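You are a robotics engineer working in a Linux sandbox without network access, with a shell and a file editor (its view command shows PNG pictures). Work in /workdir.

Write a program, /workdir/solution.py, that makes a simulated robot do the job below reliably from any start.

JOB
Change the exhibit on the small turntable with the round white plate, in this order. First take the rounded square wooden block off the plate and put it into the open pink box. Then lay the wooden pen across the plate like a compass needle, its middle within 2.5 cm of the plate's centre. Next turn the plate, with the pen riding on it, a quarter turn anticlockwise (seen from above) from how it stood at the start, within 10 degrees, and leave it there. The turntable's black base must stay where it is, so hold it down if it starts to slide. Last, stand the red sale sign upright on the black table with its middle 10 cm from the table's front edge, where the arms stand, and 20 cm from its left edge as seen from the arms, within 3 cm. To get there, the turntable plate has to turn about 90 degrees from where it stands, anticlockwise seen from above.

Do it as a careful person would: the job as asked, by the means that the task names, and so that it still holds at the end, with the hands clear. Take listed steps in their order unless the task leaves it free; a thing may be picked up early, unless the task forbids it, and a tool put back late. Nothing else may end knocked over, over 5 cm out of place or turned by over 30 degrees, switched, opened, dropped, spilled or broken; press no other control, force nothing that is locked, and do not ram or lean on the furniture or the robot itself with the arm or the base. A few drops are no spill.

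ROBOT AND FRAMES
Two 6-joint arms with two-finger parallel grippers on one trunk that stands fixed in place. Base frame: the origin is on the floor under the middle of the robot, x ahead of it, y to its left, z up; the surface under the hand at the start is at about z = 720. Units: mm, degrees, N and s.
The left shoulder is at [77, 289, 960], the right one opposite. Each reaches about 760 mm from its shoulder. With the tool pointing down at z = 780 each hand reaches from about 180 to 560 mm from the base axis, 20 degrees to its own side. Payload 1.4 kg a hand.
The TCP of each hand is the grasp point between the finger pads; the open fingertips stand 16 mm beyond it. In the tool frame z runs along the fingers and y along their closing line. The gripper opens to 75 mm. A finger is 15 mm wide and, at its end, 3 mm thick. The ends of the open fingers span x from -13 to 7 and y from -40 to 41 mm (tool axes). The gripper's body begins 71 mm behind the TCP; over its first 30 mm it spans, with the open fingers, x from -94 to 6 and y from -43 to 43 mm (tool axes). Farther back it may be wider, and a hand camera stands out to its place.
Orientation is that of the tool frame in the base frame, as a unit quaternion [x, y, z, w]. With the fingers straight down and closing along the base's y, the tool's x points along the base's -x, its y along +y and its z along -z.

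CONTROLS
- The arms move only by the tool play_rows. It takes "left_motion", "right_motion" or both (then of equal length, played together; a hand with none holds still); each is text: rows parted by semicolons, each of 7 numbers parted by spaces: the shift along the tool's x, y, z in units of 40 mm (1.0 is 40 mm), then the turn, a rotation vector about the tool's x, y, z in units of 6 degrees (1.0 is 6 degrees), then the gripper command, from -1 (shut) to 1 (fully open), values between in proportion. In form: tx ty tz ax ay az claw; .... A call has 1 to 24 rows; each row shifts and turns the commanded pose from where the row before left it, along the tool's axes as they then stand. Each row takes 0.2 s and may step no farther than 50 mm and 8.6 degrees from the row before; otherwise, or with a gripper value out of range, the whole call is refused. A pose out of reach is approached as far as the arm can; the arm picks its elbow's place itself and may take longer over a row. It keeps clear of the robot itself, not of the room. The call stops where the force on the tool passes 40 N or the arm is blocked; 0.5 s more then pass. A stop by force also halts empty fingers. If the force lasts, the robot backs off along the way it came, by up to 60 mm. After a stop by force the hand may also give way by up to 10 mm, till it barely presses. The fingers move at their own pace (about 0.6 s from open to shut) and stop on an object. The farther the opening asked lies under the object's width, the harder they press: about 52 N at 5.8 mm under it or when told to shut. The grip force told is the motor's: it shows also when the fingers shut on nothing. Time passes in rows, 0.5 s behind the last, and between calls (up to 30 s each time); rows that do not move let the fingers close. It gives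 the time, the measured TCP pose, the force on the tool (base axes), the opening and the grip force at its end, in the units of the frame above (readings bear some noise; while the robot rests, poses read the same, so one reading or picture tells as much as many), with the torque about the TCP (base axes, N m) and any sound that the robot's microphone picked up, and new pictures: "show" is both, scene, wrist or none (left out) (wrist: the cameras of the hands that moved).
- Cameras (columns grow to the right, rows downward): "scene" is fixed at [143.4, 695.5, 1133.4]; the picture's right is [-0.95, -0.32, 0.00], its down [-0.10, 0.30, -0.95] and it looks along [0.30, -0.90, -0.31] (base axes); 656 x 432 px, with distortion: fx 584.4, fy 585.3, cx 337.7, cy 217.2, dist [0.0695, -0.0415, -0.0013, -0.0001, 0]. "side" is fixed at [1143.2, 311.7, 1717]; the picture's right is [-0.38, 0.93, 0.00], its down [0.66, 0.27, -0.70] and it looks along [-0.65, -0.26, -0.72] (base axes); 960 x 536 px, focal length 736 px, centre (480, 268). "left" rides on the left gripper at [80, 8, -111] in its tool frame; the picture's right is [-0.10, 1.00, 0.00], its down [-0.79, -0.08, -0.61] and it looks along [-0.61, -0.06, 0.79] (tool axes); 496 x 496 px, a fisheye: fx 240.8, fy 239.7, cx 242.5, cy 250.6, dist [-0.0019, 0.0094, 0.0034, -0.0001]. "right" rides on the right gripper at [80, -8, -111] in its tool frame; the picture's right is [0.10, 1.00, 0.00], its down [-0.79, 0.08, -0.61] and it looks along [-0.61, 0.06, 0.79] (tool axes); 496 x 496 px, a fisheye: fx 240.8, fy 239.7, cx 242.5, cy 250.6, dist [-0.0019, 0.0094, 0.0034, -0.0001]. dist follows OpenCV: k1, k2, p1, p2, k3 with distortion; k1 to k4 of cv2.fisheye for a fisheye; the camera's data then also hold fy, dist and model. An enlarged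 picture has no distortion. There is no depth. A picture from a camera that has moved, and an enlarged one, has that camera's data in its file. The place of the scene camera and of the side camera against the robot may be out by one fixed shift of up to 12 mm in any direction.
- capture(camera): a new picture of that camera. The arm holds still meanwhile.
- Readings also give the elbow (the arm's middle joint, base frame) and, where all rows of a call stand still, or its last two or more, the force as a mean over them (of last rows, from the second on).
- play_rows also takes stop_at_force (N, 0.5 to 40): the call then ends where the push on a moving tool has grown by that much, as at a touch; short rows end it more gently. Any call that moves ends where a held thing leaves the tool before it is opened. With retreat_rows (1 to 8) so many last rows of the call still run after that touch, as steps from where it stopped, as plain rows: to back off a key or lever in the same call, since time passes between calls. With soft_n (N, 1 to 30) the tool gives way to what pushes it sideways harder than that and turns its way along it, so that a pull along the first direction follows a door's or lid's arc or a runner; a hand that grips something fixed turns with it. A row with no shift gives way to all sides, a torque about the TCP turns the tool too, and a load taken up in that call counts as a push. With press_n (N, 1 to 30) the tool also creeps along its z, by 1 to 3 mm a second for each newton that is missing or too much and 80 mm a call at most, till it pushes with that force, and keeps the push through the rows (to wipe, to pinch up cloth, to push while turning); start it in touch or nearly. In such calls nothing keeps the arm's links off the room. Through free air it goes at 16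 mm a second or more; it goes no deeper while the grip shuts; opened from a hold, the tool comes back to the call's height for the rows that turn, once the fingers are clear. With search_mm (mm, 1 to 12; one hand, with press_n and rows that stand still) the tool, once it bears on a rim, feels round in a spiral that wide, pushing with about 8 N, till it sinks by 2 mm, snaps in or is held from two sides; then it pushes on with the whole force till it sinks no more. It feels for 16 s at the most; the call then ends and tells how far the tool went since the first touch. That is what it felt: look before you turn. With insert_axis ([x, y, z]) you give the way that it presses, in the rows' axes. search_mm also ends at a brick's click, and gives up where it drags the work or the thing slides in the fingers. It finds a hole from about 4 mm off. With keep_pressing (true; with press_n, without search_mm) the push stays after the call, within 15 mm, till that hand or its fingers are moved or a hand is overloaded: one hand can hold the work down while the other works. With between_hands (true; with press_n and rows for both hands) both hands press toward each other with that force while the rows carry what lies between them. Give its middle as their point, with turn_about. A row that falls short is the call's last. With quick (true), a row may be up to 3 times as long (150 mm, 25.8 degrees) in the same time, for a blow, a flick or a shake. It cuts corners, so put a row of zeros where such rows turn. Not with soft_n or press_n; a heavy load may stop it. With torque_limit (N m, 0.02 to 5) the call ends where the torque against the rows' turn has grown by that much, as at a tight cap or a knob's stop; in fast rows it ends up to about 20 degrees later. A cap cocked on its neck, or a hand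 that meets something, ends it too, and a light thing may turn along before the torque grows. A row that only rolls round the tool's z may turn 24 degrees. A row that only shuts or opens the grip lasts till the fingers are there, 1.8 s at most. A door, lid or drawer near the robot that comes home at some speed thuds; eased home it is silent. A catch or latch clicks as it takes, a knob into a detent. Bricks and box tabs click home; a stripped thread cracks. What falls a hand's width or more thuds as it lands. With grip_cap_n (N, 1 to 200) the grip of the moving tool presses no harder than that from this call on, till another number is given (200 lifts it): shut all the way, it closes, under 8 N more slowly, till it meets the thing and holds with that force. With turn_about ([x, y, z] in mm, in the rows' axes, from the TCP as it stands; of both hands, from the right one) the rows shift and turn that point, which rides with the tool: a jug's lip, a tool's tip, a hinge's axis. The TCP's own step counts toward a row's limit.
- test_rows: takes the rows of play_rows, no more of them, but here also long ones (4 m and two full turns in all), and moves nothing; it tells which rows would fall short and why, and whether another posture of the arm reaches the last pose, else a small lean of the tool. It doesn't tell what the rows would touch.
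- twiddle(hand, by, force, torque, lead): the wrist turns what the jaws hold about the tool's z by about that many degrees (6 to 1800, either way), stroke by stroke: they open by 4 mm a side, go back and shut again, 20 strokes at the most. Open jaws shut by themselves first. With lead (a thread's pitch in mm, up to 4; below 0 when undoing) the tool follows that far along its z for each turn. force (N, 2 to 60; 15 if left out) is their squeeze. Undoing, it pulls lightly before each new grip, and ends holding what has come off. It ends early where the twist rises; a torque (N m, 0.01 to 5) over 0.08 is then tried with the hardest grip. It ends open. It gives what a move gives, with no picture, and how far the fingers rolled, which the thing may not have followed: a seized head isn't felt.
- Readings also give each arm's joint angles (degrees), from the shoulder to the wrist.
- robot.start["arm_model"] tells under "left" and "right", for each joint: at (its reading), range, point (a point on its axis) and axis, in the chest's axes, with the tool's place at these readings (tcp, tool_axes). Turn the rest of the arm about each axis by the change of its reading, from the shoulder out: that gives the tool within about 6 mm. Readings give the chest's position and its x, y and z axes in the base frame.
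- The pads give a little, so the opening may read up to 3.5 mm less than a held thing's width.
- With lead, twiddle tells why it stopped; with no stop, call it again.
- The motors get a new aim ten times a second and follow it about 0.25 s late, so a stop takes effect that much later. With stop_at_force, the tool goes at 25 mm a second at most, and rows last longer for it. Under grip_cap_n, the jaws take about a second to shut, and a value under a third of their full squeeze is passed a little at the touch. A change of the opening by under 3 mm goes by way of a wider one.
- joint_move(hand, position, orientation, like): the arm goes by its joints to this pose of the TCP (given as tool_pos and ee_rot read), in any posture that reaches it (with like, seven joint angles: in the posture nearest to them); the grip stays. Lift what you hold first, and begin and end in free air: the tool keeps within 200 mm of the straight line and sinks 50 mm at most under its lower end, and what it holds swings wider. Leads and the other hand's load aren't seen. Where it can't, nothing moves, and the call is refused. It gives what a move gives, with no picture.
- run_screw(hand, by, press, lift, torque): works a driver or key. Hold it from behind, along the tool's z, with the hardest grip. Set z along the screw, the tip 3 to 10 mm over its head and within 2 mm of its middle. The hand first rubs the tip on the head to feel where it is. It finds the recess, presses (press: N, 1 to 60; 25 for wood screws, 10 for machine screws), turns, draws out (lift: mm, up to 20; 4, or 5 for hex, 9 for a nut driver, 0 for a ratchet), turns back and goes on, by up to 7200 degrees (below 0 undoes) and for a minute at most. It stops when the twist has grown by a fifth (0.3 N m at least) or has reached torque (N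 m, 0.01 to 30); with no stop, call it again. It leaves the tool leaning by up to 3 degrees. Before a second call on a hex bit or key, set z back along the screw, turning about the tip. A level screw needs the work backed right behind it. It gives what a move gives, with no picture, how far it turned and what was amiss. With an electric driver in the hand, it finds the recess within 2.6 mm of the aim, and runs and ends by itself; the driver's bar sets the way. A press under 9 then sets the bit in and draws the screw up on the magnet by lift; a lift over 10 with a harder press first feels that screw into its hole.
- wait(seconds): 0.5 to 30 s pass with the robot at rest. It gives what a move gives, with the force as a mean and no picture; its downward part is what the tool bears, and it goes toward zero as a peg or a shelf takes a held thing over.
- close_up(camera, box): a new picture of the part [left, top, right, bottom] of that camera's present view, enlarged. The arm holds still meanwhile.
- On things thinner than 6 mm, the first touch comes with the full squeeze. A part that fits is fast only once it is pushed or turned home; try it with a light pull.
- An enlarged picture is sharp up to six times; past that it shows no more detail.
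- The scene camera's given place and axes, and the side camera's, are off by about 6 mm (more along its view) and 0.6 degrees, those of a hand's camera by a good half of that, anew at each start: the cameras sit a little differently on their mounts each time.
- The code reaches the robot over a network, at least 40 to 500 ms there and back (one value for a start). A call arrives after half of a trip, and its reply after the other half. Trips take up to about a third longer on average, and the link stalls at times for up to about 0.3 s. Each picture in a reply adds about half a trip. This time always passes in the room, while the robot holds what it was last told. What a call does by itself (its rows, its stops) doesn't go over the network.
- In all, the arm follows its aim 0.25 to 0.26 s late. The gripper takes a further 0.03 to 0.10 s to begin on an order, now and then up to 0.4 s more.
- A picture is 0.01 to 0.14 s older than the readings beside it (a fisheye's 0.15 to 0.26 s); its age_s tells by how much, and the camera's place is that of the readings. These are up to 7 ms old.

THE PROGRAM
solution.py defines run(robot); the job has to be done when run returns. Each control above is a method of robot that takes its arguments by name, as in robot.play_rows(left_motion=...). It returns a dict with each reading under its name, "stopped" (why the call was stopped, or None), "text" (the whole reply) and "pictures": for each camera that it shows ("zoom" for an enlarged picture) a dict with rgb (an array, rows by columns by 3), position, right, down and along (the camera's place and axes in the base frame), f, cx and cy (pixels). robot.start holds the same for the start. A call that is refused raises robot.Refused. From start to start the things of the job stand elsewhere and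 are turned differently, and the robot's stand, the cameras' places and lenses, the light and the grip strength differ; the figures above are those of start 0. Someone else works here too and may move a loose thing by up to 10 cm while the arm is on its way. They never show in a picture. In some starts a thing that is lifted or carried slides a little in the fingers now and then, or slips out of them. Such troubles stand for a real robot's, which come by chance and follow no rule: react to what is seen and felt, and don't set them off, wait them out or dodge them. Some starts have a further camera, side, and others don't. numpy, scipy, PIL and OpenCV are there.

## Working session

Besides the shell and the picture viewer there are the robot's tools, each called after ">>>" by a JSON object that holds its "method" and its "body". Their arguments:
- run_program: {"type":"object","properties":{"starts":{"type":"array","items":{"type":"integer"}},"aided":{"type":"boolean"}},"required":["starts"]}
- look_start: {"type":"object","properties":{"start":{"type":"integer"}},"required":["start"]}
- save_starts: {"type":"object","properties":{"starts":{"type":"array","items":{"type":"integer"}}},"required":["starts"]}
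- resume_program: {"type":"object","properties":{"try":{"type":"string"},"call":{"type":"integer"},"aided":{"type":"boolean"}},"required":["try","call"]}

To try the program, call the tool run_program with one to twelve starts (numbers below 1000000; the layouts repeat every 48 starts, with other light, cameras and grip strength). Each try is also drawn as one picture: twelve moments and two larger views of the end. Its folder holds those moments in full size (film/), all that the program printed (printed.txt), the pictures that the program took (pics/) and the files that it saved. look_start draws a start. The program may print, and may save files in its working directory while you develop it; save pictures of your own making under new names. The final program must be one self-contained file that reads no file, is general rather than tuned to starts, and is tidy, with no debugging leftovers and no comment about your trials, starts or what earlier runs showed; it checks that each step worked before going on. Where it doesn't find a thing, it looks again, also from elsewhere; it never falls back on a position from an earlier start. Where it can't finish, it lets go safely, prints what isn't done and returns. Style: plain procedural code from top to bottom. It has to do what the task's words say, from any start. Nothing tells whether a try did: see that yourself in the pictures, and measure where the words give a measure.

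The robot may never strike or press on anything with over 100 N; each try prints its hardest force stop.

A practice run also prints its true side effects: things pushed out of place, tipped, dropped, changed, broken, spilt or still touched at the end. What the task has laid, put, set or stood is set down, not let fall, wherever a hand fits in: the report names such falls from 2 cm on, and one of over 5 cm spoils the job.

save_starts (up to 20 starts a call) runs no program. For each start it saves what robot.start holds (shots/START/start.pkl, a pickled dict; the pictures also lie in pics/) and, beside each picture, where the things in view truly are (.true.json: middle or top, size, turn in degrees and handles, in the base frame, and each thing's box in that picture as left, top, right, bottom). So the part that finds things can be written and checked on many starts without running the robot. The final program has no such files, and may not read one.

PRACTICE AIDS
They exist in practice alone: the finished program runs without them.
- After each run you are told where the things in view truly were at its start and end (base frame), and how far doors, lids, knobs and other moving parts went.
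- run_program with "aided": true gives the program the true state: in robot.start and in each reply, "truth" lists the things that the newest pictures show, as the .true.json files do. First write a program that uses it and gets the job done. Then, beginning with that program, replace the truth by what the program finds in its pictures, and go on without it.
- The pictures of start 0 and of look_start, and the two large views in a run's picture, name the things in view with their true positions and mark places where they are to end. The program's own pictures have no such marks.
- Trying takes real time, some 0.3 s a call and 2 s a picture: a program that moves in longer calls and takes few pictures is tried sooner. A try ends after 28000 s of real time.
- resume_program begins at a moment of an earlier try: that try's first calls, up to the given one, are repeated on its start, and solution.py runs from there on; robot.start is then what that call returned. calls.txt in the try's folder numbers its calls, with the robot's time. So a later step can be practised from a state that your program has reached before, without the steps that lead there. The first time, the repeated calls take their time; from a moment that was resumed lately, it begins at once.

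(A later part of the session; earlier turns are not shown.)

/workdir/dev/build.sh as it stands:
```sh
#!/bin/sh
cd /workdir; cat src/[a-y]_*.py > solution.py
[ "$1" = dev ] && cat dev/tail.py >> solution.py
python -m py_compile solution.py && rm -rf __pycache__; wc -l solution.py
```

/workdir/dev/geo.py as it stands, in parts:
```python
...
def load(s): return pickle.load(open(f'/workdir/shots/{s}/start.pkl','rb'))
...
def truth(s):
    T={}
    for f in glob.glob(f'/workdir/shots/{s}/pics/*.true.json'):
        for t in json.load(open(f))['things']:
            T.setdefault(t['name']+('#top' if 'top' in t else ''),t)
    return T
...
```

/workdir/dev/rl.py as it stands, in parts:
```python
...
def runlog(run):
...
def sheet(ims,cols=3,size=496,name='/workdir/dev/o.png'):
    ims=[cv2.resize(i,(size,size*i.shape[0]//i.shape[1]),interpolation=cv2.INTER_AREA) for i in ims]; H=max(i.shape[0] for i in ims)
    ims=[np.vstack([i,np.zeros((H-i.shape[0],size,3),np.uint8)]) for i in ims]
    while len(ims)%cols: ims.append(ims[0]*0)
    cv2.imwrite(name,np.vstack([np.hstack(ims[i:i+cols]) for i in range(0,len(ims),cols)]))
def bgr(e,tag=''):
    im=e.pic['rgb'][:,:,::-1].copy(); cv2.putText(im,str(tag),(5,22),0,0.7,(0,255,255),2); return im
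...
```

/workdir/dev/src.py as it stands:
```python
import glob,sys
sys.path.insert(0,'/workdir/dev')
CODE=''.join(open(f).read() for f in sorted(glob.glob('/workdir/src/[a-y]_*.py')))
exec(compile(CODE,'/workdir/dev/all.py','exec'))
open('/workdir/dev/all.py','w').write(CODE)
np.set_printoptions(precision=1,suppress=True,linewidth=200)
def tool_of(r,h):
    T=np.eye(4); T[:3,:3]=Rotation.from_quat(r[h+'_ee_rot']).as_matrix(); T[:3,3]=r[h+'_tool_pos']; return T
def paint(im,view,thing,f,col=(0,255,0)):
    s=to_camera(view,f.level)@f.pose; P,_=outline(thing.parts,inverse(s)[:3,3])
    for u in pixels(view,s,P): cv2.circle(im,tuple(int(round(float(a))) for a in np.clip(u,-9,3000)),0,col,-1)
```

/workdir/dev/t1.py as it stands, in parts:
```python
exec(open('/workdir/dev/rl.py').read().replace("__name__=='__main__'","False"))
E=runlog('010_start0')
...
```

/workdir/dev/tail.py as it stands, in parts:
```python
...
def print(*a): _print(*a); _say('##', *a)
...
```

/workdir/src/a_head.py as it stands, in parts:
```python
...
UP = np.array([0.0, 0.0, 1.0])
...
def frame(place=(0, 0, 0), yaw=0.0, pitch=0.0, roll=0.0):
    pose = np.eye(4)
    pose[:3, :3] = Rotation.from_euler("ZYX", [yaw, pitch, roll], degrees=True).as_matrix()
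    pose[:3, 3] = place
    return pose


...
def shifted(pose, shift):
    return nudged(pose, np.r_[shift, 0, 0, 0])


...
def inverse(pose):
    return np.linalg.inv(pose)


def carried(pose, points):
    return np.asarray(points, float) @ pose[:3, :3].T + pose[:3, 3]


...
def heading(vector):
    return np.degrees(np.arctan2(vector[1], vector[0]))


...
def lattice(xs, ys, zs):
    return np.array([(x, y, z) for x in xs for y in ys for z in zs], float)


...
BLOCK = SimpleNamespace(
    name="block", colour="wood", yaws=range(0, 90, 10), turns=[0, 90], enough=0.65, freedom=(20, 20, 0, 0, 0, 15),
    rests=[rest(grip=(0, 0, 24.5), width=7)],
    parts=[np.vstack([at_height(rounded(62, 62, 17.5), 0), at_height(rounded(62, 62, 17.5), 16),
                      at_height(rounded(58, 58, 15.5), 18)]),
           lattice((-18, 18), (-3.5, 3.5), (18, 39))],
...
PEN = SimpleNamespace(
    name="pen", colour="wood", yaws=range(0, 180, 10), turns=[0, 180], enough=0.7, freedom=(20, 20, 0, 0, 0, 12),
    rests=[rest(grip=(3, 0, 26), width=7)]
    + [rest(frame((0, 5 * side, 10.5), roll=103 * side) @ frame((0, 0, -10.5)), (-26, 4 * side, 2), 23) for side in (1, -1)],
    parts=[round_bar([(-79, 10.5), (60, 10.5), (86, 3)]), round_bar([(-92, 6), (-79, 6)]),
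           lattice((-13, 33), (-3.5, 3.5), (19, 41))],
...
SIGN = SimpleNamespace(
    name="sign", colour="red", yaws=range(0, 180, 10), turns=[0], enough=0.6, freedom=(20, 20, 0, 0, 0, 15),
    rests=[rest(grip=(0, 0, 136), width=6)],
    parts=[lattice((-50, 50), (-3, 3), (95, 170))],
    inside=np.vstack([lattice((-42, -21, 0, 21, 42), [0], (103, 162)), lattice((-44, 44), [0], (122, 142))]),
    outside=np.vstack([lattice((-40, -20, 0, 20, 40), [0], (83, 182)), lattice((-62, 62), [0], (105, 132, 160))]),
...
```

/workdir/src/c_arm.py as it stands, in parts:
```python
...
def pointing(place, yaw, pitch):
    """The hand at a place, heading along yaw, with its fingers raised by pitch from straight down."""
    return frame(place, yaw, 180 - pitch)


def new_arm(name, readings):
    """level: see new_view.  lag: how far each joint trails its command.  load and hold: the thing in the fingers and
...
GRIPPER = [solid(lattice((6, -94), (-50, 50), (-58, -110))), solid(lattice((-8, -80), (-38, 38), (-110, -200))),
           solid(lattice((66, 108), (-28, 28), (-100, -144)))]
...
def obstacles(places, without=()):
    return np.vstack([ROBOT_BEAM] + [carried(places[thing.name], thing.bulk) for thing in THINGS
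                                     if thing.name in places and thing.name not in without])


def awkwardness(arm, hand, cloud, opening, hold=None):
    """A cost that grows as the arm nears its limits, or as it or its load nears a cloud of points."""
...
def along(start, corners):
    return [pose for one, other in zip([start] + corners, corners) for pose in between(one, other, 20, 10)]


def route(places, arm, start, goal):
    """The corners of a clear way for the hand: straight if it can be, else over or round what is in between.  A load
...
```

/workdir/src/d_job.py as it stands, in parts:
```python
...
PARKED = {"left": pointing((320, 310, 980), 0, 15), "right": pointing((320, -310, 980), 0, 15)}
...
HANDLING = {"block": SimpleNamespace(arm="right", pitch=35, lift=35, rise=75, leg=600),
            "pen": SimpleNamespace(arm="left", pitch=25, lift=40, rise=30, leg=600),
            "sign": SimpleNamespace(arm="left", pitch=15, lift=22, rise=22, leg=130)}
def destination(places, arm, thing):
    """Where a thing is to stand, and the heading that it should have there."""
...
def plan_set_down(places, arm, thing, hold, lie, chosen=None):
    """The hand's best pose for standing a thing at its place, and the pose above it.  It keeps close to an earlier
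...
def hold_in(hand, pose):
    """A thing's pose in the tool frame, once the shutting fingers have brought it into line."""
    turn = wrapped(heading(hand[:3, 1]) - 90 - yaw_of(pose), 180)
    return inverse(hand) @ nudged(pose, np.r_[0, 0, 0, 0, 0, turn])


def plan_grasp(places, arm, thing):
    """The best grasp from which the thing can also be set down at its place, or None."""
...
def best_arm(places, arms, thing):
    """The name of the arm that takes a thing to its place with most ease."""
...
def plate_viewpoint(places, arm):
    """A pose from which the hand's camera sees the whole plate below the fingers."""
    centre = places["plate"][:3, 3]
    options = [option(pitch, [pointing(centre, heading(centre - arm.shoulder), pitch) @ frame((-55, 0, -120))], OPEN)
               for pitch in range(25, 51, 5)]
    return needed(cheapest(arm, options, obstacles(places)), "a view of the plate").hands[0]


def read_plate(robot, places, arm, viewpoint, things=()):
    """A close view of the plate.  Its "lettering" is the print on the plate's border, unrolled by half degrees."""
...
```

```bash
cd /workdir; cat > dev/t_plan.py <<'EOF'
exec(open('/workdir/dev/src.py').read())
import geo,time
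from multiprocessing import Pool
def yp(g): return '%4.0f/%2.0f'%(heading(np.cross(g[:3,1],UP)),np.degrees(np.arccos(np.clip(-g[2,2],-1,1))))
def world(s):
    T=geo.truth(s); pc=np.array(T['show turntable top#top']['top'],float)
    f=lambda n,z,dy=0: frame((*T[n]['centre'][:2],z),T[n]['yaw']+dy)
    return {'plate':frame((*pc[:2],762)),'table':frame((pc[0]-220,pc[1]+420,720)),'box':f('gift box',720),'pen':f('wooden pen',720),'block':f('wooden soap bar',762),'sign':f('sale sign',720)}
def case_clear(P,hand,op=40):
    o=P['plate'][:3,3]-(430,-50,762)
    pts=np.vstack([lattice(range(528,800,15),[-332],range(720,948,15)),lattice([528],range(-332,-700,-15),range(720,948,15))])+o
    return min((carried(inverse(hand),pts)@f[:,:3].T+f[:,3]).max(axis=1).min() for f in GRIPPER)
def one(s,P=None):
    P=P or world(s); d=geo.load(s); A={n:new_arm(n,d) for n in('left','right')}; L,R=A['left'],A['right']; o=[]; t0=time.time()
    def way(arm,a,b):
        c=route(P,arm,a,b); hs=along(a,c)
        return 'r%d(%.0f,+%.0f)'%(len(c),max(awkwardness(arm,h,obstacles(P),max(arm.gap,arm.opening),arm.hold) for h in hs),max(h[2,3] for h in hs)-max(a[2,3],b[2,3]))
    try:
        vp=plate_viewpoint(P,L)
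        for th in(BLOCK,PEN,SIGN):
            for a in L,R: a.gap=a.opening=75; a.load=a.hold=None; a.tool=PARKED[a.name]
            arm=A[best_arm(P,A,th)]; g=plan_grasp(P,arm,th); end=g.way[-1]
            o.append('| %s %s(%.0f) %s'%(arm.name[0],yp(end),g.cost,way(arm,vp if th is SIGN and arm is L else PARKED[arm.name],g.way[0])))
            pose=P.pop(th.name)
            arm.load,arm.hold,arm.gap,arm.opening=th,hold_in(end,shifted(pose,g.shove)),6,0
            d=plan_set_down(P,arm,th,arm.hold,th.rests[0]); hand,hover=d.hands
            o.append('> %s(%.0f) %s'%(yp(hand),d.cost,way(arm,shifted(end,HANDLING[th.name].lift*UP),hover)))
            if th is BLOCK: o.append('case %.0f'%case_clear(P,hand))
            P[th.name]=hand@arm.hold
            if th is PEN: P['pen']=P['pen']@frame(yaw=90)
        L.load=L.hold=None; L.opening=L.gap=75
        o.append('| '+way(L,pointing(destination(P,L,SIGN)[0]+(70,20,270),0,3),vp))
    except Setback as e: o.append('FAIL '+str(e))
    return ' '.join([str(s),*o,'%.0fs'%(time.time()-t0)])
if __name__=='__main__':
    with Pool(6) as p: print('\n'.join(p.map(one,list(map(int,sys.argv[1:])))))
EOF
nproc; export OMP_NUM_THREADS=1 OPENBLAS_NUM_THREADS=1; time python dev/t_plan.py $(seq 0 47)
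```

```text
2
0 | r   90/20(24) r1(0,+-7) >   -5/20(1) r1(1,+0) case 82 | l    0/25(11) r1(0,+-10) >  -43/25(3) r2(11,+0) | l  -85/65(44) r2(1,+0) >  -90/65(0) r2(0,+0) | r1(4,+-7) 10s
1 | r   90/35(15) r1(0,+-8) >   -8/35(1) r1(1,+0) case 74 | l    0/25(11) r1(0,+-15) >  -43/25(3) r2(14,+0) | l  -90/60(37) r2(2,+0) >  -90/60(0) r2(40,+0) | r1(4,+-7) 9s
2 | r   90/35(45) r1(0,+-7) >   61/35(31) r1(1,+0) case 143 | l    0/ 5(23) r1(0,+-13) >  -39/ 5(3) r3(1,+0) | l  -80/60(50) r2(0,+0) >  -85/60(2) r2(13,+0) | r1(1,+-7) 10s
3 | r   90/10(29) r1(0,+-8) >  -10/10(0) r1(1,+0) case 90 | r    0/10(25) r1(0,+-6) >  133/10(4) r3(0,+0) | l  -55/60(77) r2(2,+0) >  -90/60(0) r1(1,+0) | r2(3,+-10) 10s
4 | r   90/35(49) r1(0,+-7) >   62/35(35) r1(1,+0) case 143 | l    0/25(39) r1(0,+-11) >  -39/25(5) r2(12,+0) | l  -70/70(72) r1(0,+0) >  -75/70(8) r2(14,+0) | r1(1,+-7) 10s
5 | r   90/15(26) r1(0,+-7) >   -1/15(0) r1(1,+0) case 91 | l    0/25(11) r1(0,+-16) >  -43/25(3) r8(7,+0) | l  -70/65(64) r2(3,+0) >  -90/65(0) r1(3,+0) | r1(4,+-7) 11s
6 | r   90/20(23) r1(0,+-7) >   -4/20(0) r1(1,+0) case 81 | l    0/15(38) r1(0,+-14) >  -43/15(4) r8(11,+0) | l  -90/40(25) r2(2,+0) >  -90/40(0) r1(0,+0) | r1(4,+-7) 10s
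7 | r   90/35(46) r1(0,+-8) >   72/35(32) r1(1,+0) case 205 | l    0/25(13) r1(0,+-13) >  -43/25(3) r2(10,+0) | l  -60/25(54) r2(5,+0) >  -90/25(0) r1(0,+0) | r1(4,+-7) 11s
8 | r   90/35(14) r1(0,+-6) >   10/35(0) r1(2,+0) case 90 | l    0/25(14) r1(0,+-12) >  -41/25(6) r2(11,+0) | l  -45/75(110) r1(2,+0) >  -75/75(10) r2(3,+0) | r2(1,+-16) 10s
9 | r   90/35(46) r1(0,+-6) >   67/35(32) r1(1,+0) case 140 | l    0/20(15) r1(0,+-14) >  -34/20(4) r2(12,+0) | l  -55/70(96) r2(1,+0) >  -60/70(33) r1(18,+0) | r1(0,+-7) 11s
10 | r   90/30(22) r1(0,+-6) >    7/30(6) r1(1,+0) case 80 | l    0/25(13) r1(0,+-10) >  -39/25(5) r2(8,+0) | l  -50/70(96) r2(1,+0) >  -75/70(10) r2(3,+0) | r1(1,+-7) 10s
11 | r   90/35(14) r1(0,+-8) >    5/35(0) r1(1,+0) case 59 | l    0/25(11) r1(0,+-12) >  -43/25(3) r2(14,+0) | l  -35/45(95) r1(3,+0) >  -90/45(0) r2(0,+0) | r1(4,+-7) 10s
12 | r   90/ 5(35) r1(0,+-7) >    2/ 5(3) r1(1,+0) case 111 | l    0/15(29) r1(0,+-14) >  -43/15(4) r8(13,+0) | l  -85/55(38) r2(0,+0) >  -90/55(0) r2(0,+0) | r1(4,+-7) 10s
13 | r   90/35(14) r1(0,+-9) >   -1/35(0) r1(2,+0) case 63 | l    0/20(15) r1(0,+-14) >  -47/20(4) r8(2,+1) | l  -70/45(54) r2(5,+0) >  -90/45(0) r1(1,+0) | r2(3,+-10) 9s
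14 | r   90/35(14) r1(0,+-8) >   -7/35(0) r1(1,+0) case 52 | l    0/15(18) r1(0,+-12) >  -43/15(4) r2(11,+0) | l   45/70(97) r1(2,+0) >  -85/70(2) r1(0,+0) | r1(4,+-7) 9s
15 | r   90/15(26) r1(0,+-7) >    0/15(0) r1(1,+0) case 88 | l    0/25(11) r1(0,+-10) >  -43/25(3) r2(11,+0) | l  -40/75(107) r1(0,+0) >  -80/75(5) r2(4,+0) | r1(4,+-7) 10s
16 | r   90/35(14) r1(0,+-8) >  -10/35(0) r1(1,+0) case 67 | l    0/25(11) r1(0,+-10) >  -43/25(3) r2(11,+0) | l  -75/70(59) r3(0,+47) >  -90/70(0) r2(6,+0) | r1(4,+-7) 10s
17 | r   90/ 5(33) r1(0,+-7) >   -5/ 5(1) r1(1,+0) case 111 | l    0/25(11) r1(0,+-10) >  -43/25(3) r2(11,+0) | l  -80/70(53) r2(2,+0) >  -90/70(0) r8(18,+0) | r1(4,+-7) 10s
18 | r   90/10(29) r1(0,+-8) >    3/10(0) r1(2,+0) case 93 | l    0/25(11) r2(3,+-12) >  -47/25(3) r2(11,+0) | l  -55/50(71) r2(2,+0) >  -90/50(0) r1(0,+0) | r2(3,+-10) 11s
19 | r   90/35(14) r1(0,+-7) >   -0/35(0) r1(1,+0) case 38 | l    0/25(17) r1(0,+-12) >  -39/25(5) r3(0,+0) | l   55/45(68) r1(0,+0) >  -90/45(0) r1(0,+0) | r1(1,+-7) 9s
20 | r   90/35(14) r1(0,+-8) >   -7/35(0) r1(1,+0) case 64 | l    0/30(15) r1(0,+-15) >  -44/30(4) r8(6,+0) | l  -45/30(71) r2(5,+0) >  -90/30(0) r1(0,+0) | r2(7,+-16) 10s
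21 | r   90/35(14) r1(0,+-6) >   -1/35(0) r1(1,+0) case 82 | l    0/25(14) r1(0,+-11) >  -41/25(6) r2(9,+0) | l  -35/70(112) r1(0,+0) >  -75/70(8) r2(0,+0) | r2(1,+-16) 10s
22 | r   90/35(47) r1(0,+-9) >   61/35(33) r1(1,+0) case 181 | l    0/25(11) r1(0,+-13) >  -47/25(3) r2(9,+0) | l  -55/75(86) r1(0,+0) >  -90/75(0) r8(17,+0) | r2(3,+-10) 11s
23 | r   90/35(14) r1(0,+-7) >   -6/35(0) r1(1,+0) case 86 | l    0/25(12) r1(0,+-10) >  -40/25(4) r2(13,+0) | l  -50/45(75) r2(4,+0) >  -90/45(0) r1(0,+0) | r2(6,+-16) 9s
24 | r   90/35(14) r1(0,+-7) >   -2/35(0) r1(1,+0) case 53 | l    0/25(12) r1(0,+-9) >  -40/25(4) r2(9,+0) | l   35/75(113) r1(0,+0) >  -80/75(5) r1(0,+0) | r2(6,+-16) 9s
25 | r   90/35(14) r1(0,+-8) >   -4/35(0) r1(1,+0) case 90 | l    0/30(15) r1(0,+-9) >  -44/30(4) r2(11,+0) | l  -35/40(91) r2(2,+0) >  -90/40(0) r1(0,+0) | r2(7,+-16) 9s
26 | r   90/10(29) r1(0,+-8) >   -4/10(0) r1(1,+0) case 100 | r    0/ 5(23) r1(0,+-6) >  -47/ 5(3) r3(0,+0) | l  -75/75(63) r2(0,+0) >  -90/75(0) r2(7,+0) | r2(3,+-10) 10s
27 | r   90/35(15) r1(0,+-9) >  -10/35(1) r1(1,+0) case 76 | l    0/20(36) r1(3,+-13) >  -47/20(4) r8(10,+1) | l  -55/35(63) r2(1,+0) >  -90/35(0) r1(0,+0) | r2(3,+-10) 10s
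28 | r   90/30(17) r1(0,+-8) >   -8/30(0) r1(1,+0) case 72 | l    0/20(14) r1(0,+-16) >  -43/20(3) r8(6,+0) | l  -65/65(73) r2(0,+0) >  -90/65(0) r1(1,+0) | r1(4,+-7) 10s
29 | r   90/35(46) r1(0,+-8) >   64/35(32) r1(1,+0) case 175 | l    0/15(24) r1(0,+-14) >  -43/15(4) r8(14,+0) | l  -85/35(28) r2(3,+0) >  -90/35(0) r1(0,+0) | r1(4,+-7) 10s
30 | r   90/30(18) r1(0,+-9) >   -6/30(1) r1(1,+0) case 85 | l    0/25(11) r1(0,+-9) >  -47/25(3) r3(0,+0) | l  -85/60(41) r2(0,+0) >  -90/60(0) r2(1,+0) | r2(3,+-10) 9s
31 | r   90/ 5(32) r1(0,+-7) >  -10/ 5(0) r1(1,+0) case 89 | l    0/25(11) r1(0,+-10) >  -43/25(3) r2(8,+0) | l  -40/75(110) r1(0,+0) >  -80/75(5) r2(10,+0) | r1(4,+-7) 11s
32 | r   90/35(14) r1(0,+-7) >    2/35(0) r1(1,+0) case 70 | l    0/25(13) r1(0,+-15) >  -39/25(5) r2(9,+0) | l  -60/50(67) r2(2,+0) >  -90/50(0) r2(0,+0) | r1(1,+-7) 9s
33 | r   90/35(14) r1(0,+-8) >   -1/35(0) r1(1,+0) case 75 | l    0/ 5(59) r1(0,+-16) > -148/ 5(39) r3(0,+0) | l  -80/55(44) r2(0,+0) >  -90/55(0) r2(0,+0) | r1(4,+-7) 10s
34 | r   90/35(14) r1(0,+-8) >   -9/35(0) r1(1,+0) case 83 | l    0/30(19) r1(0,+-9) >  -44/30(4) r2(14,+0) | l  -35/45(92) r1(2,+0) >  -90/45(0) r1(0,+0) | r2(7,+-16) 9s
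35 | r   90/35(15) r1(0,+-8) >   -9/35(1) r1(1,+0) case 70 | l    0/ 5(59) r1(0,+-14) >   62/ 5(39) r2(9,+0) | l  -65/75(82) r1(1,+0) >  -85/75(3) r2(18,+0) | r1(4,+-7) 10s
36 | r   90/35(14) r1(0,+-9) >  -12/35(0) r1(1,+0) case 57 | l    0/25(12) r1(0,+-9) >  -47/25(3) r2(11,+0) | l  -70/65(62) r2(0,+0) >  -90/65(0) r1(0,+0) | r2(3,+-10) 9s
37 | r   90/35(14) r1(0,+-8) >   -9/35(0) r1(1,+0) case 82 | l    0/30(15) r1(0,+-10) >  -44/30(4) r2(14,+0) | l  -60/45(67) r2(8,+0) >  -90/45(0) r1(0,+0) | r2(7,+-16) 9s
38 | r   90/35(39) r1(0,+-8) >   40/35(25) r1(1,+0) case 97 | l    0/25(40) r1(0,+-9) >  -43/25(3) r2(12,+0) | l   50/40(71) r1(0,+0) >  -90/40(0) r1(0,+0) | r1(4,+-7) 11s
39 | r   90/35(14) r1(0,+-7) >   -4/35(0) r1(1,+0) case 48 | l    0/10(19) r1(0,+-16) >  -39/10(2) r8(9,+0) | l  -70/65(67) r2(4,+0) >  -80/65(5) r1(3,+0) | r1(1,+-7) 9s
40 | r   90/35(14) r1(0,+-9) >   -5/35(0) r1(1,+0) case 52 | l    0/25(11) r1(1,+-9) >  -47/25(3) r2(11,+0) | l  -55/75(86) r2(1,+0) >  -90/75(0) r2(17,+0) | r2(3,+-10) 10s
41 | r   90/35(14) r1(0,+-6) >    1/35(0) r1(1,+0) case 98 | l    0/25(14) r1(0,+-15) >  -41/25(6) r2(9,+0) | l  -40/75(112) r1(0,+0) >  -70/75(10) r1(0,+0) | r2(1,+-16) 9s
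42 | r   90/35(14) r1(0,+-8) >    1/35(0) r1(2,+0) case 68 | l    0/ 5(59) r1(0,+-14) > -148/ 5(39) r3(0,+0) | l  -50/75(95) r2(1,+0) >  -80/75(5) r2(2,+0) | r1(4,+-7) 10s
43 | r   90/ 0(45) r1(0,+-7) >    1/ 0(4) r1(1,+0) case 130 | l    0/25(11) r1(0,+-11) >  -43/25(3) r2(11,+0) | l  -65/75(77) r1(0,+0) >  -85/75(3) r2(13,+0) | r1(4,+-7) 9s
44 | r   90/35(14) r1(0,+-6) >    7/35(0) r1(2,+0) case 55 | l    0/25(14) r1(0,+-13) >  -41/25(6) r2(11,+0) | l   35/75(124) r1(0,+0) >  -70/75(10) r1(0,+0) | r2(1,+-16) 10s
45 | r   90/30(17) r1(0,+-8) >   -9/30(0) r1(1,+0) case 66 | l    0/25(11) r1(0,+-11) >  -43/25(3) r2(11,+0) | l  -85/70(47) r2(1,+0) >  -90/70(0) r2(3,+0) | r1(4,+-7) 8s
46 | r   90/30(17) r1(0,+-6) >    9/30(0) r1(1,+0) case 62 | l    0/10(19) r1(0,+-14) >  -39/10(2) r2(11,+0) | l  -40/40(87) r2(6,+0) >  -90/40(0) r2(0,+0) | r1(1,+-7) 10s
47 | r   90/35(41) r1(0,+-9) >   47/35(28) r1(1,+0) case 122 | l    0/25(11) r2(0,+-15) >  -47/25(3) r2(14,+0) | l  -50/40(72) r1(9,+0) >  -90/40(0) r1(0,+0) | r2(3,+-10) 9s
real	1m19.447s
user	2m36.533s
sys	0m0.309s
```

```bash
cd /workdir; dev/build.sh dev
```

```text
1113 solution.py
```

>>> {"method": "run_program", "body": {"starts": [26,31,44,3,9,33], "aided": true}}

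```text
start 26: the program ran to its end; ended at 222 s after 144 calls; force stops 0; side effects: none; picture: runs/012_start26/film.png
truly, at the start (base frame, mm): wooden soap bar middle [430.0, -110.0, 782.0], turned -90.0 degrees; gift box top [333.0, -340.0, 724.0], turned 159.0 degrees; wooden pen middle [316.0, 102.0, 741.0], turned 0.0 degrees; show turntable top top [430.0, -100.0, 762.0], turned -90.0 degrees; turntable plate middle [430.0, -100.0, 758.0], turned to 0.0 degrees (shut 0.0, open 360.0); sale sign middle [641.0, -66.0, 805.0], turned -90.0 degrees; display table front strip top [355.0, -350.0, 720.0], turned -90.0 degrees; show turntable middle [411.0, -100.0, 736.0], turned -90.0 degrees; turntable key middle [318.0, -100.0, 745.0], slid to -0.0 (shut 0.0, open 3.0); gift box middle [333.0, -340.0, 746.0], turned 159.0 degrees; near case latch middle [683.0, -374.0, 888.0], turned to 176.0 degrees (shut 0.0, open 176.0)
truly, at the end (base frame, mm): wooden soap bar middle [333.0, -340.0, 743.0], turned 137.0 degrees; gift box top [333.0, -340.0, 724.0], turned 159.0 degrees; wooden pen middle [432.0, -96.0, 783.0], turned -167.0 degrees; show turntable top top [430.0, -100.0, 762.0], turned -34.0 degrees; turntable plate middle [430.0, -100.0, 758.0], turned to 56.4 degrees (shut 0.0, open 360.0); sale sign middle [312.0, 122.0, 805.0], turned -89.0 degrees; display table front strip top [355.0, -350.0, 720.0], turned -90.0 degrees; show turntable middle [411.0, -100.0, 736.0], turned -90.0 degrees; gift box middle [333.0, -340.0, 746.0], turned 159.0 degrees; turntable key middle [318.0, -100.0, 745.0], slid to -0.0 (shut 0.0, open 3.0); near case latch middle [683.0, -374.0, 888.0], turned to 176.0 degrees (shut 0.0, open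 176.0)
truly, parts that move: turntable plate turns from 0 (shut) to 360 (open) degrees: 0 at the start, -10.6 to 83.6 on the way, 56.4 at the end; turntable key slides from 0 (shut) to 3 (open) mm: -0 at the start, -0 to -0 on the way, -0 at the end; near case latch turns from 0 (shut) to 176 (open) degrees: 176 at the start, 176 to 176 on the way, 176 at the end
inspect -6.5 -6.5 slid 0.3 pen off 6.2
inspect -6.0 -6.0 slid 1.1 pen off 6.3
inspect 117.5 117.5 slid 2.9 pen off 3.7
inspect None 91.5 slid 2.8 pen off 3.9
sign off by [  7.2 -29.3  -0. ] 1.8647619000357025
setback: the sign isn't at its place
sign off by [-0.8 -2.9 -0. ] 0.4238240162413689
inspect None 91.2 slid 0.3 pen off 3.9
done
calls 144 pictures 39 cpu 18

start 31: the program ran to its end; ended at 184 s after 114 calls; force stops 0; side effects: none; picture: runs/012_start31/film.png
truly, at the start (base frame, mm): wooden soap bar middle [430.0, -60.0, 782.0], turned -90.0 degrees; gift box top [327.0, -398.0, 724.0], turned -111.0 degrees; wooden pen middle [463.0, 119.0, 741.0], turned 0.0 degrees; show turntable top top [430.0, -50.0, 762.0], turned -90.0 degrees; turntable plate middle [430.0, -50.0, 758.0], turned to 0.0 degrees (shut 0.0, open 360.0); sale sign middle [718.0, -37.0, 805.0], turned -90.0 degrees; display table front strip top [355.0, -300.0, 720.0], turned -90.0 degrees; show turntable middle [411.0, -50.0, 736.0], turned -90.0 degrees; turntable key middle [318.0, -50.0, 745.0], slid to -0.0 (shut 0.0, open 3.0); gift box middle [327.0, -398.0, 746.0], turned -111.0 degrees; near case latch middle [683.0, -324.0, 888.0], turned to 176.0 degrees (shut 0.0, open 176.0)
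truly, at the end (base frame, mm): wooden soap bar middle [326.0, -400.0, 743.0], turned -149.0 degrees; gift box top [327.0, -398.0, 724.0], turned -111.0 degrees; wooden pen middle [427.0, -53.0, 783.0], turned 45.0 degrees; show turntable top top [430.0, -50.0, 762.0], turned 1.0 degrees; turntable plate middle [430.0, -50.0, 758.0], turned to 91.2 degrees (shut 0.0, open 360.0); sale sign middle [327.0, 169.0, 805.0], turned -77.0 degrees; display table front strip top [355.0, -300.0, 720.0], turned -90.0 degrees; show turntable middle [411.0, -50.0, 736.0], turned -90.0 degrees; gift box middle [327.0, -398.0, 746.0], turned -111.0 degrees; turntable key middle [318.0, -50.0, 745.0], slid to -0.0 (shut 0.0, open 3.0); near case latch middle [683.0, -324.0, 888.0], turned to 176.0 degrees (shut 0.0, open 176.0); near stay arm middle [538.0, -694.0, 982.0], turned to -0.0 degrees (shut -4.0, open 175.0)
truly, parts that move: turntable plate turns from 0 (shut) to 360 (open) degrees: 0 at the start, -2.1 to 91.2 on the way, 91.2 at the end; turntable key slides from 0 (shut) to 3 (open) mm: -0 at the start, -0 to -0 on the way, -0 at the end; near case latch turns from 0 (shut) to 176 (open) degrees: 176 at the start, 176 to 176 on the way, 176 at the end; near stay arm turns from -4 (shut) to 175 (open) degrees: -0 at the start, -0 to -0 on the way, -0 at the end; far case latch turns from 0 (shut) to 176 (open) degrees: 176 at the start, 176 to 176 on the way, 176 at the end
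inspect 1.5 1.5 slid 3.1 pen off 2.3
inspect 1.5 1.5 slid 3.0 pen off 2.2
inspect 79.5 79.5 slid 3.5 pen off 4.6
inspect 90.5 90.5 slid 3.2 pen off 4.6
sign off by [ 9.7  1.9 -0. ] 13.446218817115934
inspect 90.5 90.5 slid 0.7 pen off 4.4
done
calls 114 pictures 33 cpu 14

start 44: the program ran to its end; ended at 224 s after 122 calls; force stops 0; side effects: none; picture: runs/012_start44/film.png
truly, at the start (base frame, mm): wooden soap bar middle [480.0, -10.0, 782.0], turned -90.0 degrees; gift box top [526.0, -183.0, 724.0], turned -6.0 degrees; wooden pen middle [446.0, 205.0, 741.0], turned 0.0 degrees; show turntable top top [480.0, 0.0, 762.0], turned -90.0 degrees; turntable plate middle [480.0, 0.0, 758.0], turned to 0.0 degrees (shut 0.0, open 360.0); sale sign middle [738.0, 226.0, 805.0], turned -90.0 degrees; display table front strip top [405.0, -250.0, 720.0], turned -90.0 degrees; show turntable middle [461.0, 0.0, 736.0], turned -90.0 degrees; turntable key middle [368.0, 0.0, 745.0], slid to -0.0 (shut 0.0, open 3.0); near stay arm middle [588.0, -644.0, 982.0], turned to -0.0 degrees (shut -4.0, open 175.0); wooden perfume bottle middle [707.0, -604.0, 928.0], turned 92.0 degrees; perfume bottle cap middle [707.0, -641.0, 916.0], turned 90.0 degrees; near stay link middle [592.0, -766.0, 1077.0], turned to -0.0 degrees (shut 0.0, open 178.0); gift box middle [526.0, -183.0, 746.0], turned -6.0 degrees; large wooden spanner middle [788.0, -468.0, 931.0], turned 1.0 degrees; near case latch middle [733.0, -274.0, 888.0], turned to 176.0 degrees (shut 0.0, open 176.0)
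truly, at the end (base frame, mm): wooden soap bar middle [522.0, -184.0, 743.0], turned -173.0 degrees; gift box top [526.0, -183.0, 724.0], turned -6.0 degrees; wooden pen middle [480.0, -3.0, 783.0], turned 56.0 degrees; show turntable top top [480.0, 0.0, 762.0], turned 2.0 degrees; turntable plate middle [480.0, 0.0, 758.0], turned to 91.5 degrees (shut 0.0, open 360.0); sale sign middle [363.0, 222.0, 805.0], turned -70.0 degrees; display table front strip top [405.0, -250.0, 720.0], turned -90.0 degrees; show turntable middle [461.0, 0.0, 736.0], turned -90.0 degrees; gift box middle [526.0, -183.0, 746.0], turned -6.0 degrees; turntable key middle [368.0, 0.0, 745.0], slid to -0.0 (shut 0.0, open 3.0); near case latch middle [733.0, -274.0, 888.0], turned to 176.0 degrees (shut 0.0, open 176.0); near stay arm middle [588.0, -644.0, 982.0], turned to -0.0 degrees (shut -4.0, open 175.0)
truly, parts that move: turntable plate turns from 0 (shut) to 360 (open) degrees: 0 at the start, -3.6 to 91.5 on the way, 91.5 at the end; turntable key slides from 0 (shut) to 3 (open) mm: -0 at the start, -0 to -0 on the way, -0 at the end; near stay arm turns from -4 (shut) to 175 (open) degrees: -0 at the start, -0 to -0 on the way, -0 at the end; near stay link turns from 0 (shut) to 178 (open) degrees: -0 at the start, -0 to -0 on the way, -0 at the end; near case latch turns from 0 (shut) to 176 (open) degrees: 176 at the start, 176 to 176 on the way, 176 at the end
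setback: the right arm was stopped: stopped in row 12 (right hand): the held thing left the tool; the commanded pose is now the measured one
inspect None 0.0 slid 1.0 pen off 2.2
inspect -2.5 -2.5 slid 0.9 pen off 2.2
inspect None 89.0 slid 0.9 pen off 3.8
sign off by [ 2.5 -4.  -0. ] 19.846088543912515
inspect None 88.6 slid 1.7 pen off 3.8
done
calls 122 pictures 36 cpu 17

start 3: the program ran to its end; ended at 176 s after 117 calls; force stops 0; side effects: none; picture: runs/012_start3/film.png
truly, at the start (base frame, mm): wooden soap bar middle [430.0, -110.0, 782.0], turned -90.0 degrees; gift box top [337.0, -400.0, 724.0], turned -5.0 degrees; wooden pen middle [321.0, 122.0, 741.0], turned 0.0 degrees; show turntable top top [430.0, -100.0, 762.0], turned -90.0 degrees; turntable plate middle [430.0, -100.0, 758.0], turned to 0.0 degrees (shut 0.0, open 360.0); sale sign middle [672.0, 37.0, 805.0], turned -90.0 degrees; display table front strip top [355.0, -350.0, 720.0], turned -90.0 degrees; show turntable middle [411.0, -100.0, 736.0], turned -90.0 degrees; turntable key middle [318.0, -100.0, 745.0], slid to -0.0 (shut 0.0, open 3.0); gift box middle [337.0, -400.0, 746.0], turned -5.0 degrees; near case latch middle [683.0, -374.0, 888.0], turned to 176.0 degrees (shut 0.0, open 176.0)
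truly, at the end (base frame, mm): wooden soap bar middle [337.0, -401.0, 743.0], turned -157.0 degrees; gift box top [338.0, -400.0, 724.0], turned -5.0 degrees; wooden pen middle [433.0, -95.0, 783.0], turned 39.0 degrees; show turntable top top [430.0, -100.0, 762.0], turned -2.0 degrees; turntable plate middle [430.0, -100.0, 758.0], turned to 87.6 degrees (shut 0.0, open 360.0); sale sign middle [320.0, 133.0, 805.0], turned -86.0 degrees; display table front strip top [355.0, -350.0, 720.0], turned -90.0 degrees; show turntable middle [411.0, -100.0, 736.0], turned -90.0 degrees; gift box middle [338.0, -400.0, 746.0], turned -5.0 degrees; turntable key middle [318.0, -100.0, 745.0], slid to -0.0 (shut 0.0, open 3.0); near case latch middle [683.0, -374.0, 888.0], turned to 176.0 degrees (shut 0.0, open 176.0)
truly, parts that move: turntable plate turns from 0 (shut) to 360 (open) degrees: 0 at the start, -1.1 to 87.6 on the way, 87.6 at the end; turntable key slides from 0 (shut) to 3 (open) mm: -0 at the start, -0 to -0 on the way, -0 at the end; near case latch turns from 0 (shut) to 176 (open) degrees: 176 at the start, 176 to 176 on the way, 176 at the end; near stay arm turns from -4 (shut) to 175 (open) degrees: -0 at the start, -0 to -0 on the way, -0 at the end
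inspect 0.0 0.0 slid 2.9 pen off 9.0
inspect 0.0 0.0 slid 3.0 pen off 9.0
inspect None 81.1 slid 3.1 pen off 5.7
inspect 93.5 93.5 slid 3.3 pen off 5.5
sign off by [ 5.7 11.3 -0. ] 3.140696362124558
inspect None 93.3 slid 0.7 pen off 5.5
done
calls 117 pictures 33 cpu 15

start 9: the program ran to its end; ended at 243 s after 133 calls; force stops 0; side effects: none; picture: runs/012_start9/film.png
truly, at the start (base frame, mm): wooden soap bar middle [430.0, 40.0, 782.0], turned -90.0 degrees; gift box top [303.0, -279.0, 724.0], turned -140.0 degrees; wooden pen middle [352.0, 179.0, 741.0], turned 0.0 degrees; show turntable top top [430.0, 50.0, 762.0], turned -90.0 degrees; turntable plate middle [430.0, 50.0, 758.0], turned to 0.0 degrees (shut 0.0, open 360.0); sale sign middle [714.0, 154.0, 805.0], turned -90.0 degrees; display table front strip top [355.0, -200.0, 720.0], turned -90.0 degrees; show turntable middle [411.0, 50.0, 736.0], turned -90.0 degrees; turntable key middle [318.0, 50.0, 745.0], slid to -0.0 (shut 0.0, open 3.0); gift box middle [303.0, -279.0, 746.0], turned -140.0 degrees; near case latch middle [683.0, -224.0, 888.0], turned to 176.0 degrees (shut 0.0, open 176.0)
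truly, at the end (base frame, mm): wooden soap bar middle [304.0, -283.0, 743.0], turned -123.0 degrees; gift box top [303.0, -279.0, 724.0], turned -140.0 degrees; wooden pen middle [426.0, 50.0, 783.0], turned 50.0 degrees; show turntable top top [430.0, 50.0, 762.0], turned -2.0 degrees; turntable plate middle [430.0, 50.0, 758.0], turned to 88.1 degrees (shut 0.0, open 360.0); sale sign middle [305.0, 269.0, 805.0], turned -64.0 degrees; display table front strip top [355.0, -200.0, 720.0], turned -90.0 degrees; show turntable middle [411.0, 50.0, 736.0], turned -90.0 degrees; gift box middle [303.0, -279.0, 746.0], turned -140.0 degrees; turntable key middle [318.0, 50.0, 745.0], slid to -0.0 (shut 0.0, open 3.0); near stay arm middle [538.0, -594.0, 982.0], turned to -0.0 degrees (shut -4.0, open 175.0); near case latch middle [683.0, -224.0, 888.0], turned to 176.0 degrees (shut 0.0, open 176.0); wooden perfume bottle middle [656.0, -554.0, 928.0], turned 92.0 degrees; large wooden spanner middle [737.0, -418.0, 931.0], turned 1.0 degrees; perfume bottle cap middle [656.0, -591.0, 916.0], turned 90.0 degrees
truly, parts that move: turntable plate turns from 0 (shut) to 360 (open) degrees: 0 at the start, -7.2 to 88.1 on the way, 88.1 at the end; turntable key slides from 0 (shut) to 3 (open) mm: -0 at the start, -0 to -0 on the way, -0 at the end; near case latch turns from 0 (shut) to 176 (open) degrees: 176 at the start, 176 to 176 on the way, 176 at the end; near stay arm turns from -4 (shut) to 175 (open) degrees: -0 at the start, -0 to -0 on the way, -0 at the end
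setback: the right arm was stopped: stopped in row 8 (right hand): the held thing left the tool; the commanded pose is now the measured one
inspect 0.5 0.5 slid 1.9 pen off 2.4
inspect 1.0 1.0 slid 1.6 pen off 2.4
inspect 82.0 82.0 slid 0.1 pen off 3.2
inspect 87.5 87.5 slid 1.5 pen off 3.0
sign off by [-7.  -1.9 -0. ] 26.452587864637096
inspect 87.5 87.5 slid 0.5 pen off 3.3
done
calls 133 pictures 36 cpu 16

start 33: the program ran to its end; ended at 263 s after 170 calls; force stops 0; side effects: none; picture: runs/012_start33/film.png
truly, at the start (base frame, mm): wooden soap bar middle [430.0, -60.0, 782.0], turned -90.0 degrees; gift box top [393.0, -312.0, 724.0], turned 43.0 degrees; wooden pen middle [313.0, 208.0, 741.0], turned 0.0 degrees; show turntable top top [430.0, -50.0, 762.0], turned -90.0 degrees; turntable plate middle [430.0, -50.0, 758.0], turned to 0.0 degrees (shut 0.0, open 360.0); sale sign middle [595.0, 18.0, 805.0], turned -90.0 degrees; display table front strip top [355.0, -300.0, 720.0], turned -90.0 degrees; show turntable middle [411.0, -50.0, 736.0], turned -90.0 degrees; turntable key middle [318.0, -50.0, 745.0], slid to -0.0 (shut 0.0, open 3.0); gift box middle [393.0, -312.0, 746.0], turned 43.0 degrees; near case latch middle [683.0, -324.0, 888.0], turned to 176.0 degrees (shut 0.0, open 176.0)
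truly, at the end (base frame, mm): wooden soap bar middle [391.0, -313.0, 743.0], turned 176.0 degrees; gift box top [393.0, -312.0, 724.0], turned 43.0 degrees; wooden pen middle [425.0, -51.0, 783.0], turned -90.0 degrees; show turntable top top [430.0, -50.0, 762.0], turned 109.0 degrees; turntable plate middle [430.0, -50.0, 758.0], turned to 198.8 degrees (shut 0.0, open 360.0); sale sign middle [299.0, 176.0, 805.0], turned -88.0 degrees; display table front strip top [355.0, -300.0, 720.0], turned -90.0 degrees; show turntable middle [411.0, -50.0, 736.0], turned -90.0 degrees; gift box middle [393.0, -312.0, 746.0], turned 43.0 degrees; turntable key middle [318.0, -50.0, 745.0], slid to -0.0 (shut 0.0, open 3.0); near case latch middle [683.0, -324.0, 888.0], turned to 176.0 degrees (shut 0.0, open 176.0); near stay arm middle [538.0, -694.0, 982.0], turned to -0.0 degrees (shut -4.0, open 175.0)
truly, parts that move: turntable plate turns from 0 (shut) to 360 (open) degrees: 0 at the start, -12.3 to 198.8 on the way, 198.8 at the end; turntable key slides from 0 (shut) to 3 (open) mm: -0 at the start, -0 to -0 on the way, -0 at the end; near case latch turns from 0 (shut) to 176 (open) degrees: 176 at the start, 176 to 176 on the way, 176 at the end; near stay arm turns from -4 (shut) to 175 (open) degrees: -0 at the start, -0 to -0 on the way, -0 at the end
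inspect -1.5 -1.5 slid 0.8 pen off 6.5
inspect 1.5 1.5 slid 2.7 pen off 6.6
inspect None 79.8 slid 0.4 pen off 5.1
inspect None 88.1 slid 2.5 pen off 5.3
sign off by [  7.3 -14.9   0. ] 7.952213953899701
setback: the sign isn't at its place
sign off by [-9.8  0.2 -0. ] 2.3616991744912497
inspect 112.0 112.0 slid 2.9 pen off 5.2
inspect 59.5 59.5 slid 2.5 pen off 5.6
inspect -23.0 -23.0 slid 0.2 pen off 5.1
inspect None 97.6 slid 2.7 pen off 5.6
done
calls 170 pictures 43 cpu 18
```

```bash
cd /workdir; cat > dev/t_let.py <<'EOF'
exec(open('/workdir/dev/rl.py').read().replace("__name__=='__main__'","False"))
ims=[]
for r in sys.argv[1:]:
    E=runlog(r); Z=[n for n in E if E[n].zoom]
    print(r,[(n,E[n].truth.get('plate',{}).get('now'),E[n].pic['rgb'].shape) for n in Z])
    ims+=[bgr(E[n],'%s %d %s'%(r,n,E[n].truth.get('plate',{}).get('now'))) for n in (Z[0],Z[3])]
sheet(ims,cols=2,size=600)
EOF
python dev/t_let.py 012_start26 012_start33
```

```text
012_start26 [(10, 0.0, (496, 496, 3)), (59, -5.7, (496, 496, 3)), (63, -5.7, (496, 496, 3)), (73, 82.3, (496, 496, 3)), (84, 56.4, (496, 496, 3)), (141, 56.4, (496, 496, 3))]
012_start33 [(10, 0.0, (496, 496, 3)), (54, -7.3, (496, 496, 3)), (57, -7.3, (496, 496, 3)), (67, 71.4, (496, 496, 3)), (79, 79.4, (496, 496, 3)), (132, 79.4, (496, 496, 3)), (143, 53.0, (496, 496, 3)), (156, 78.7, (496, 496, 3)), (167, 198.8, (496, 496, 3))]
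```

View /workdir/dev/o.png

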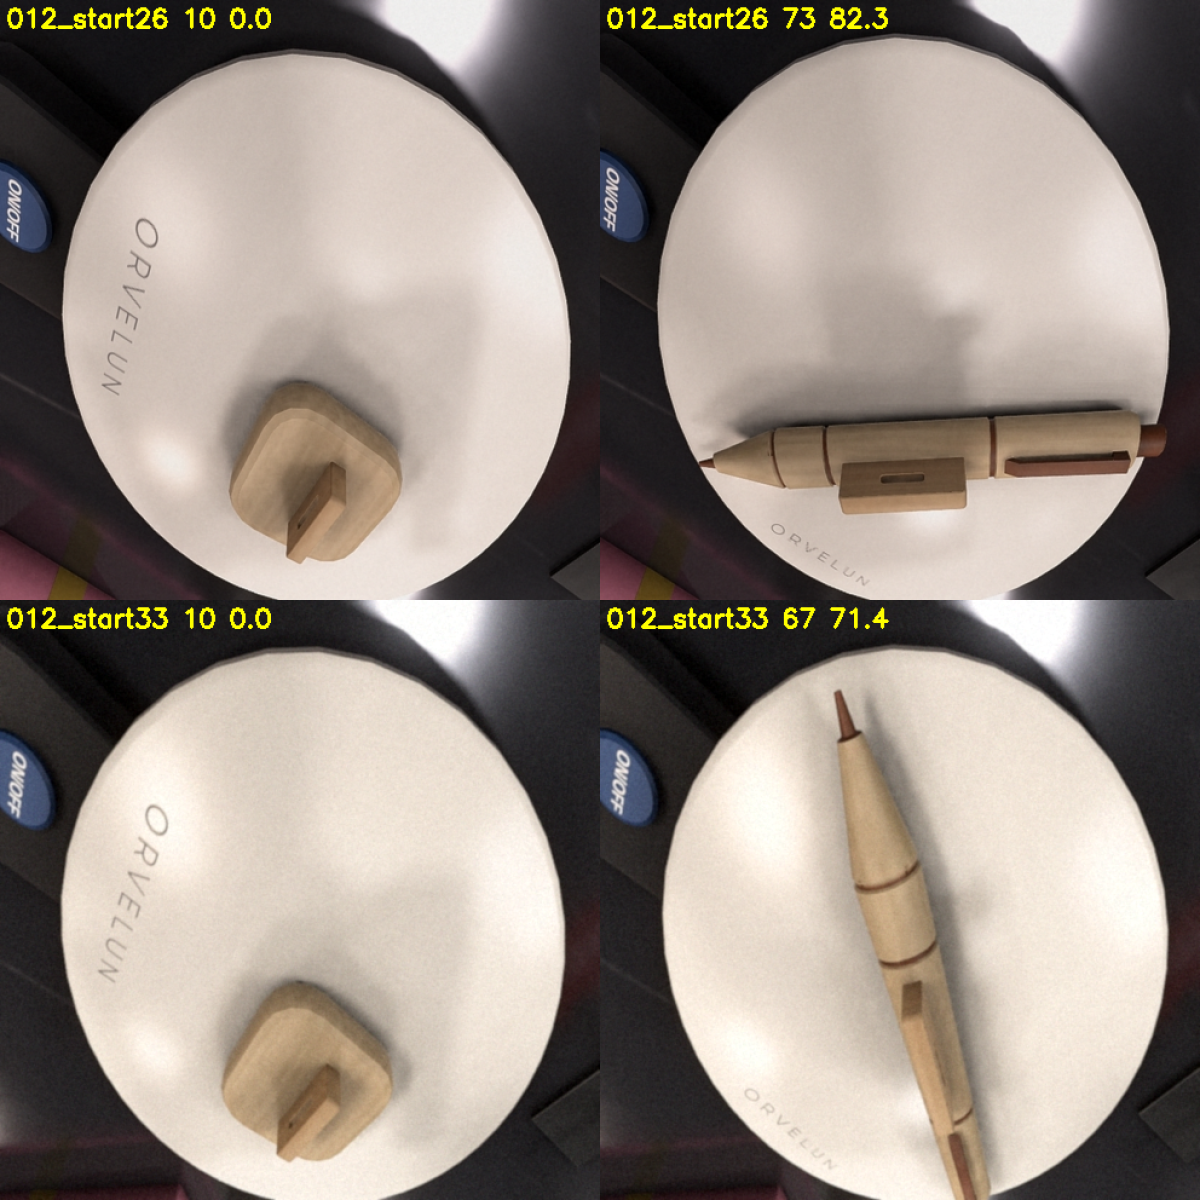

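```bash
cd /workdir; cat > dev/t_let.py <<'EOF'
exec(open('/workdir/dev/rl.py').read().replace("__name__=='__main__'","False"))
class Fake:
    def __init__(s,E,n): s.E,s.n=E,n
    def capture(s,camera): return {'pictures':{camera:s.E[s.n-1].pic}}
    def close_up(s,camera,box): return {'pictures':{'zoom':s.E[s.n].pic}}
def travel(*a,**k): pass
def reads(r):
    E=runlog(r); Z=[n for n in E if E[n].zoom]; out=[]; places={}
    arm=SimpleNamespace(name='left',level=np.array([-6.,0,0]),load=None)
    for n in Z:
        arm.tool,arm.gap=E[n].tool,E[n].gap
        for _ in range(2): v=read_plate(Fake(E,n),places,arm,None,[PEN] if n!=Z[0] else [BLOCK])
        out.append((n,float(E[n].truth['plate']['now']),v,dict(places)))
    return out
if __name__=='__main__':
  rows=[]
  for r in sys.argv[1:]:
    R=reads(r)
    for n,t,v,P in R[:5]:
        im=np.clip(200-v.lettering*2000,0,255).astype(np.uint8); im=cv2.resize(im,None,fx=2,fy=2); cv2.putText(im,'%d %s'%(n,t),(2,14),0,0.5,0,1); rows+=[im,im[:3]*0]
  cv2.imwrite('/workdir/dev/o.png',np.vstack(rows))
EOF
python dev/t_let.py 012_start26 012_start33
```

```text
(no output)
```

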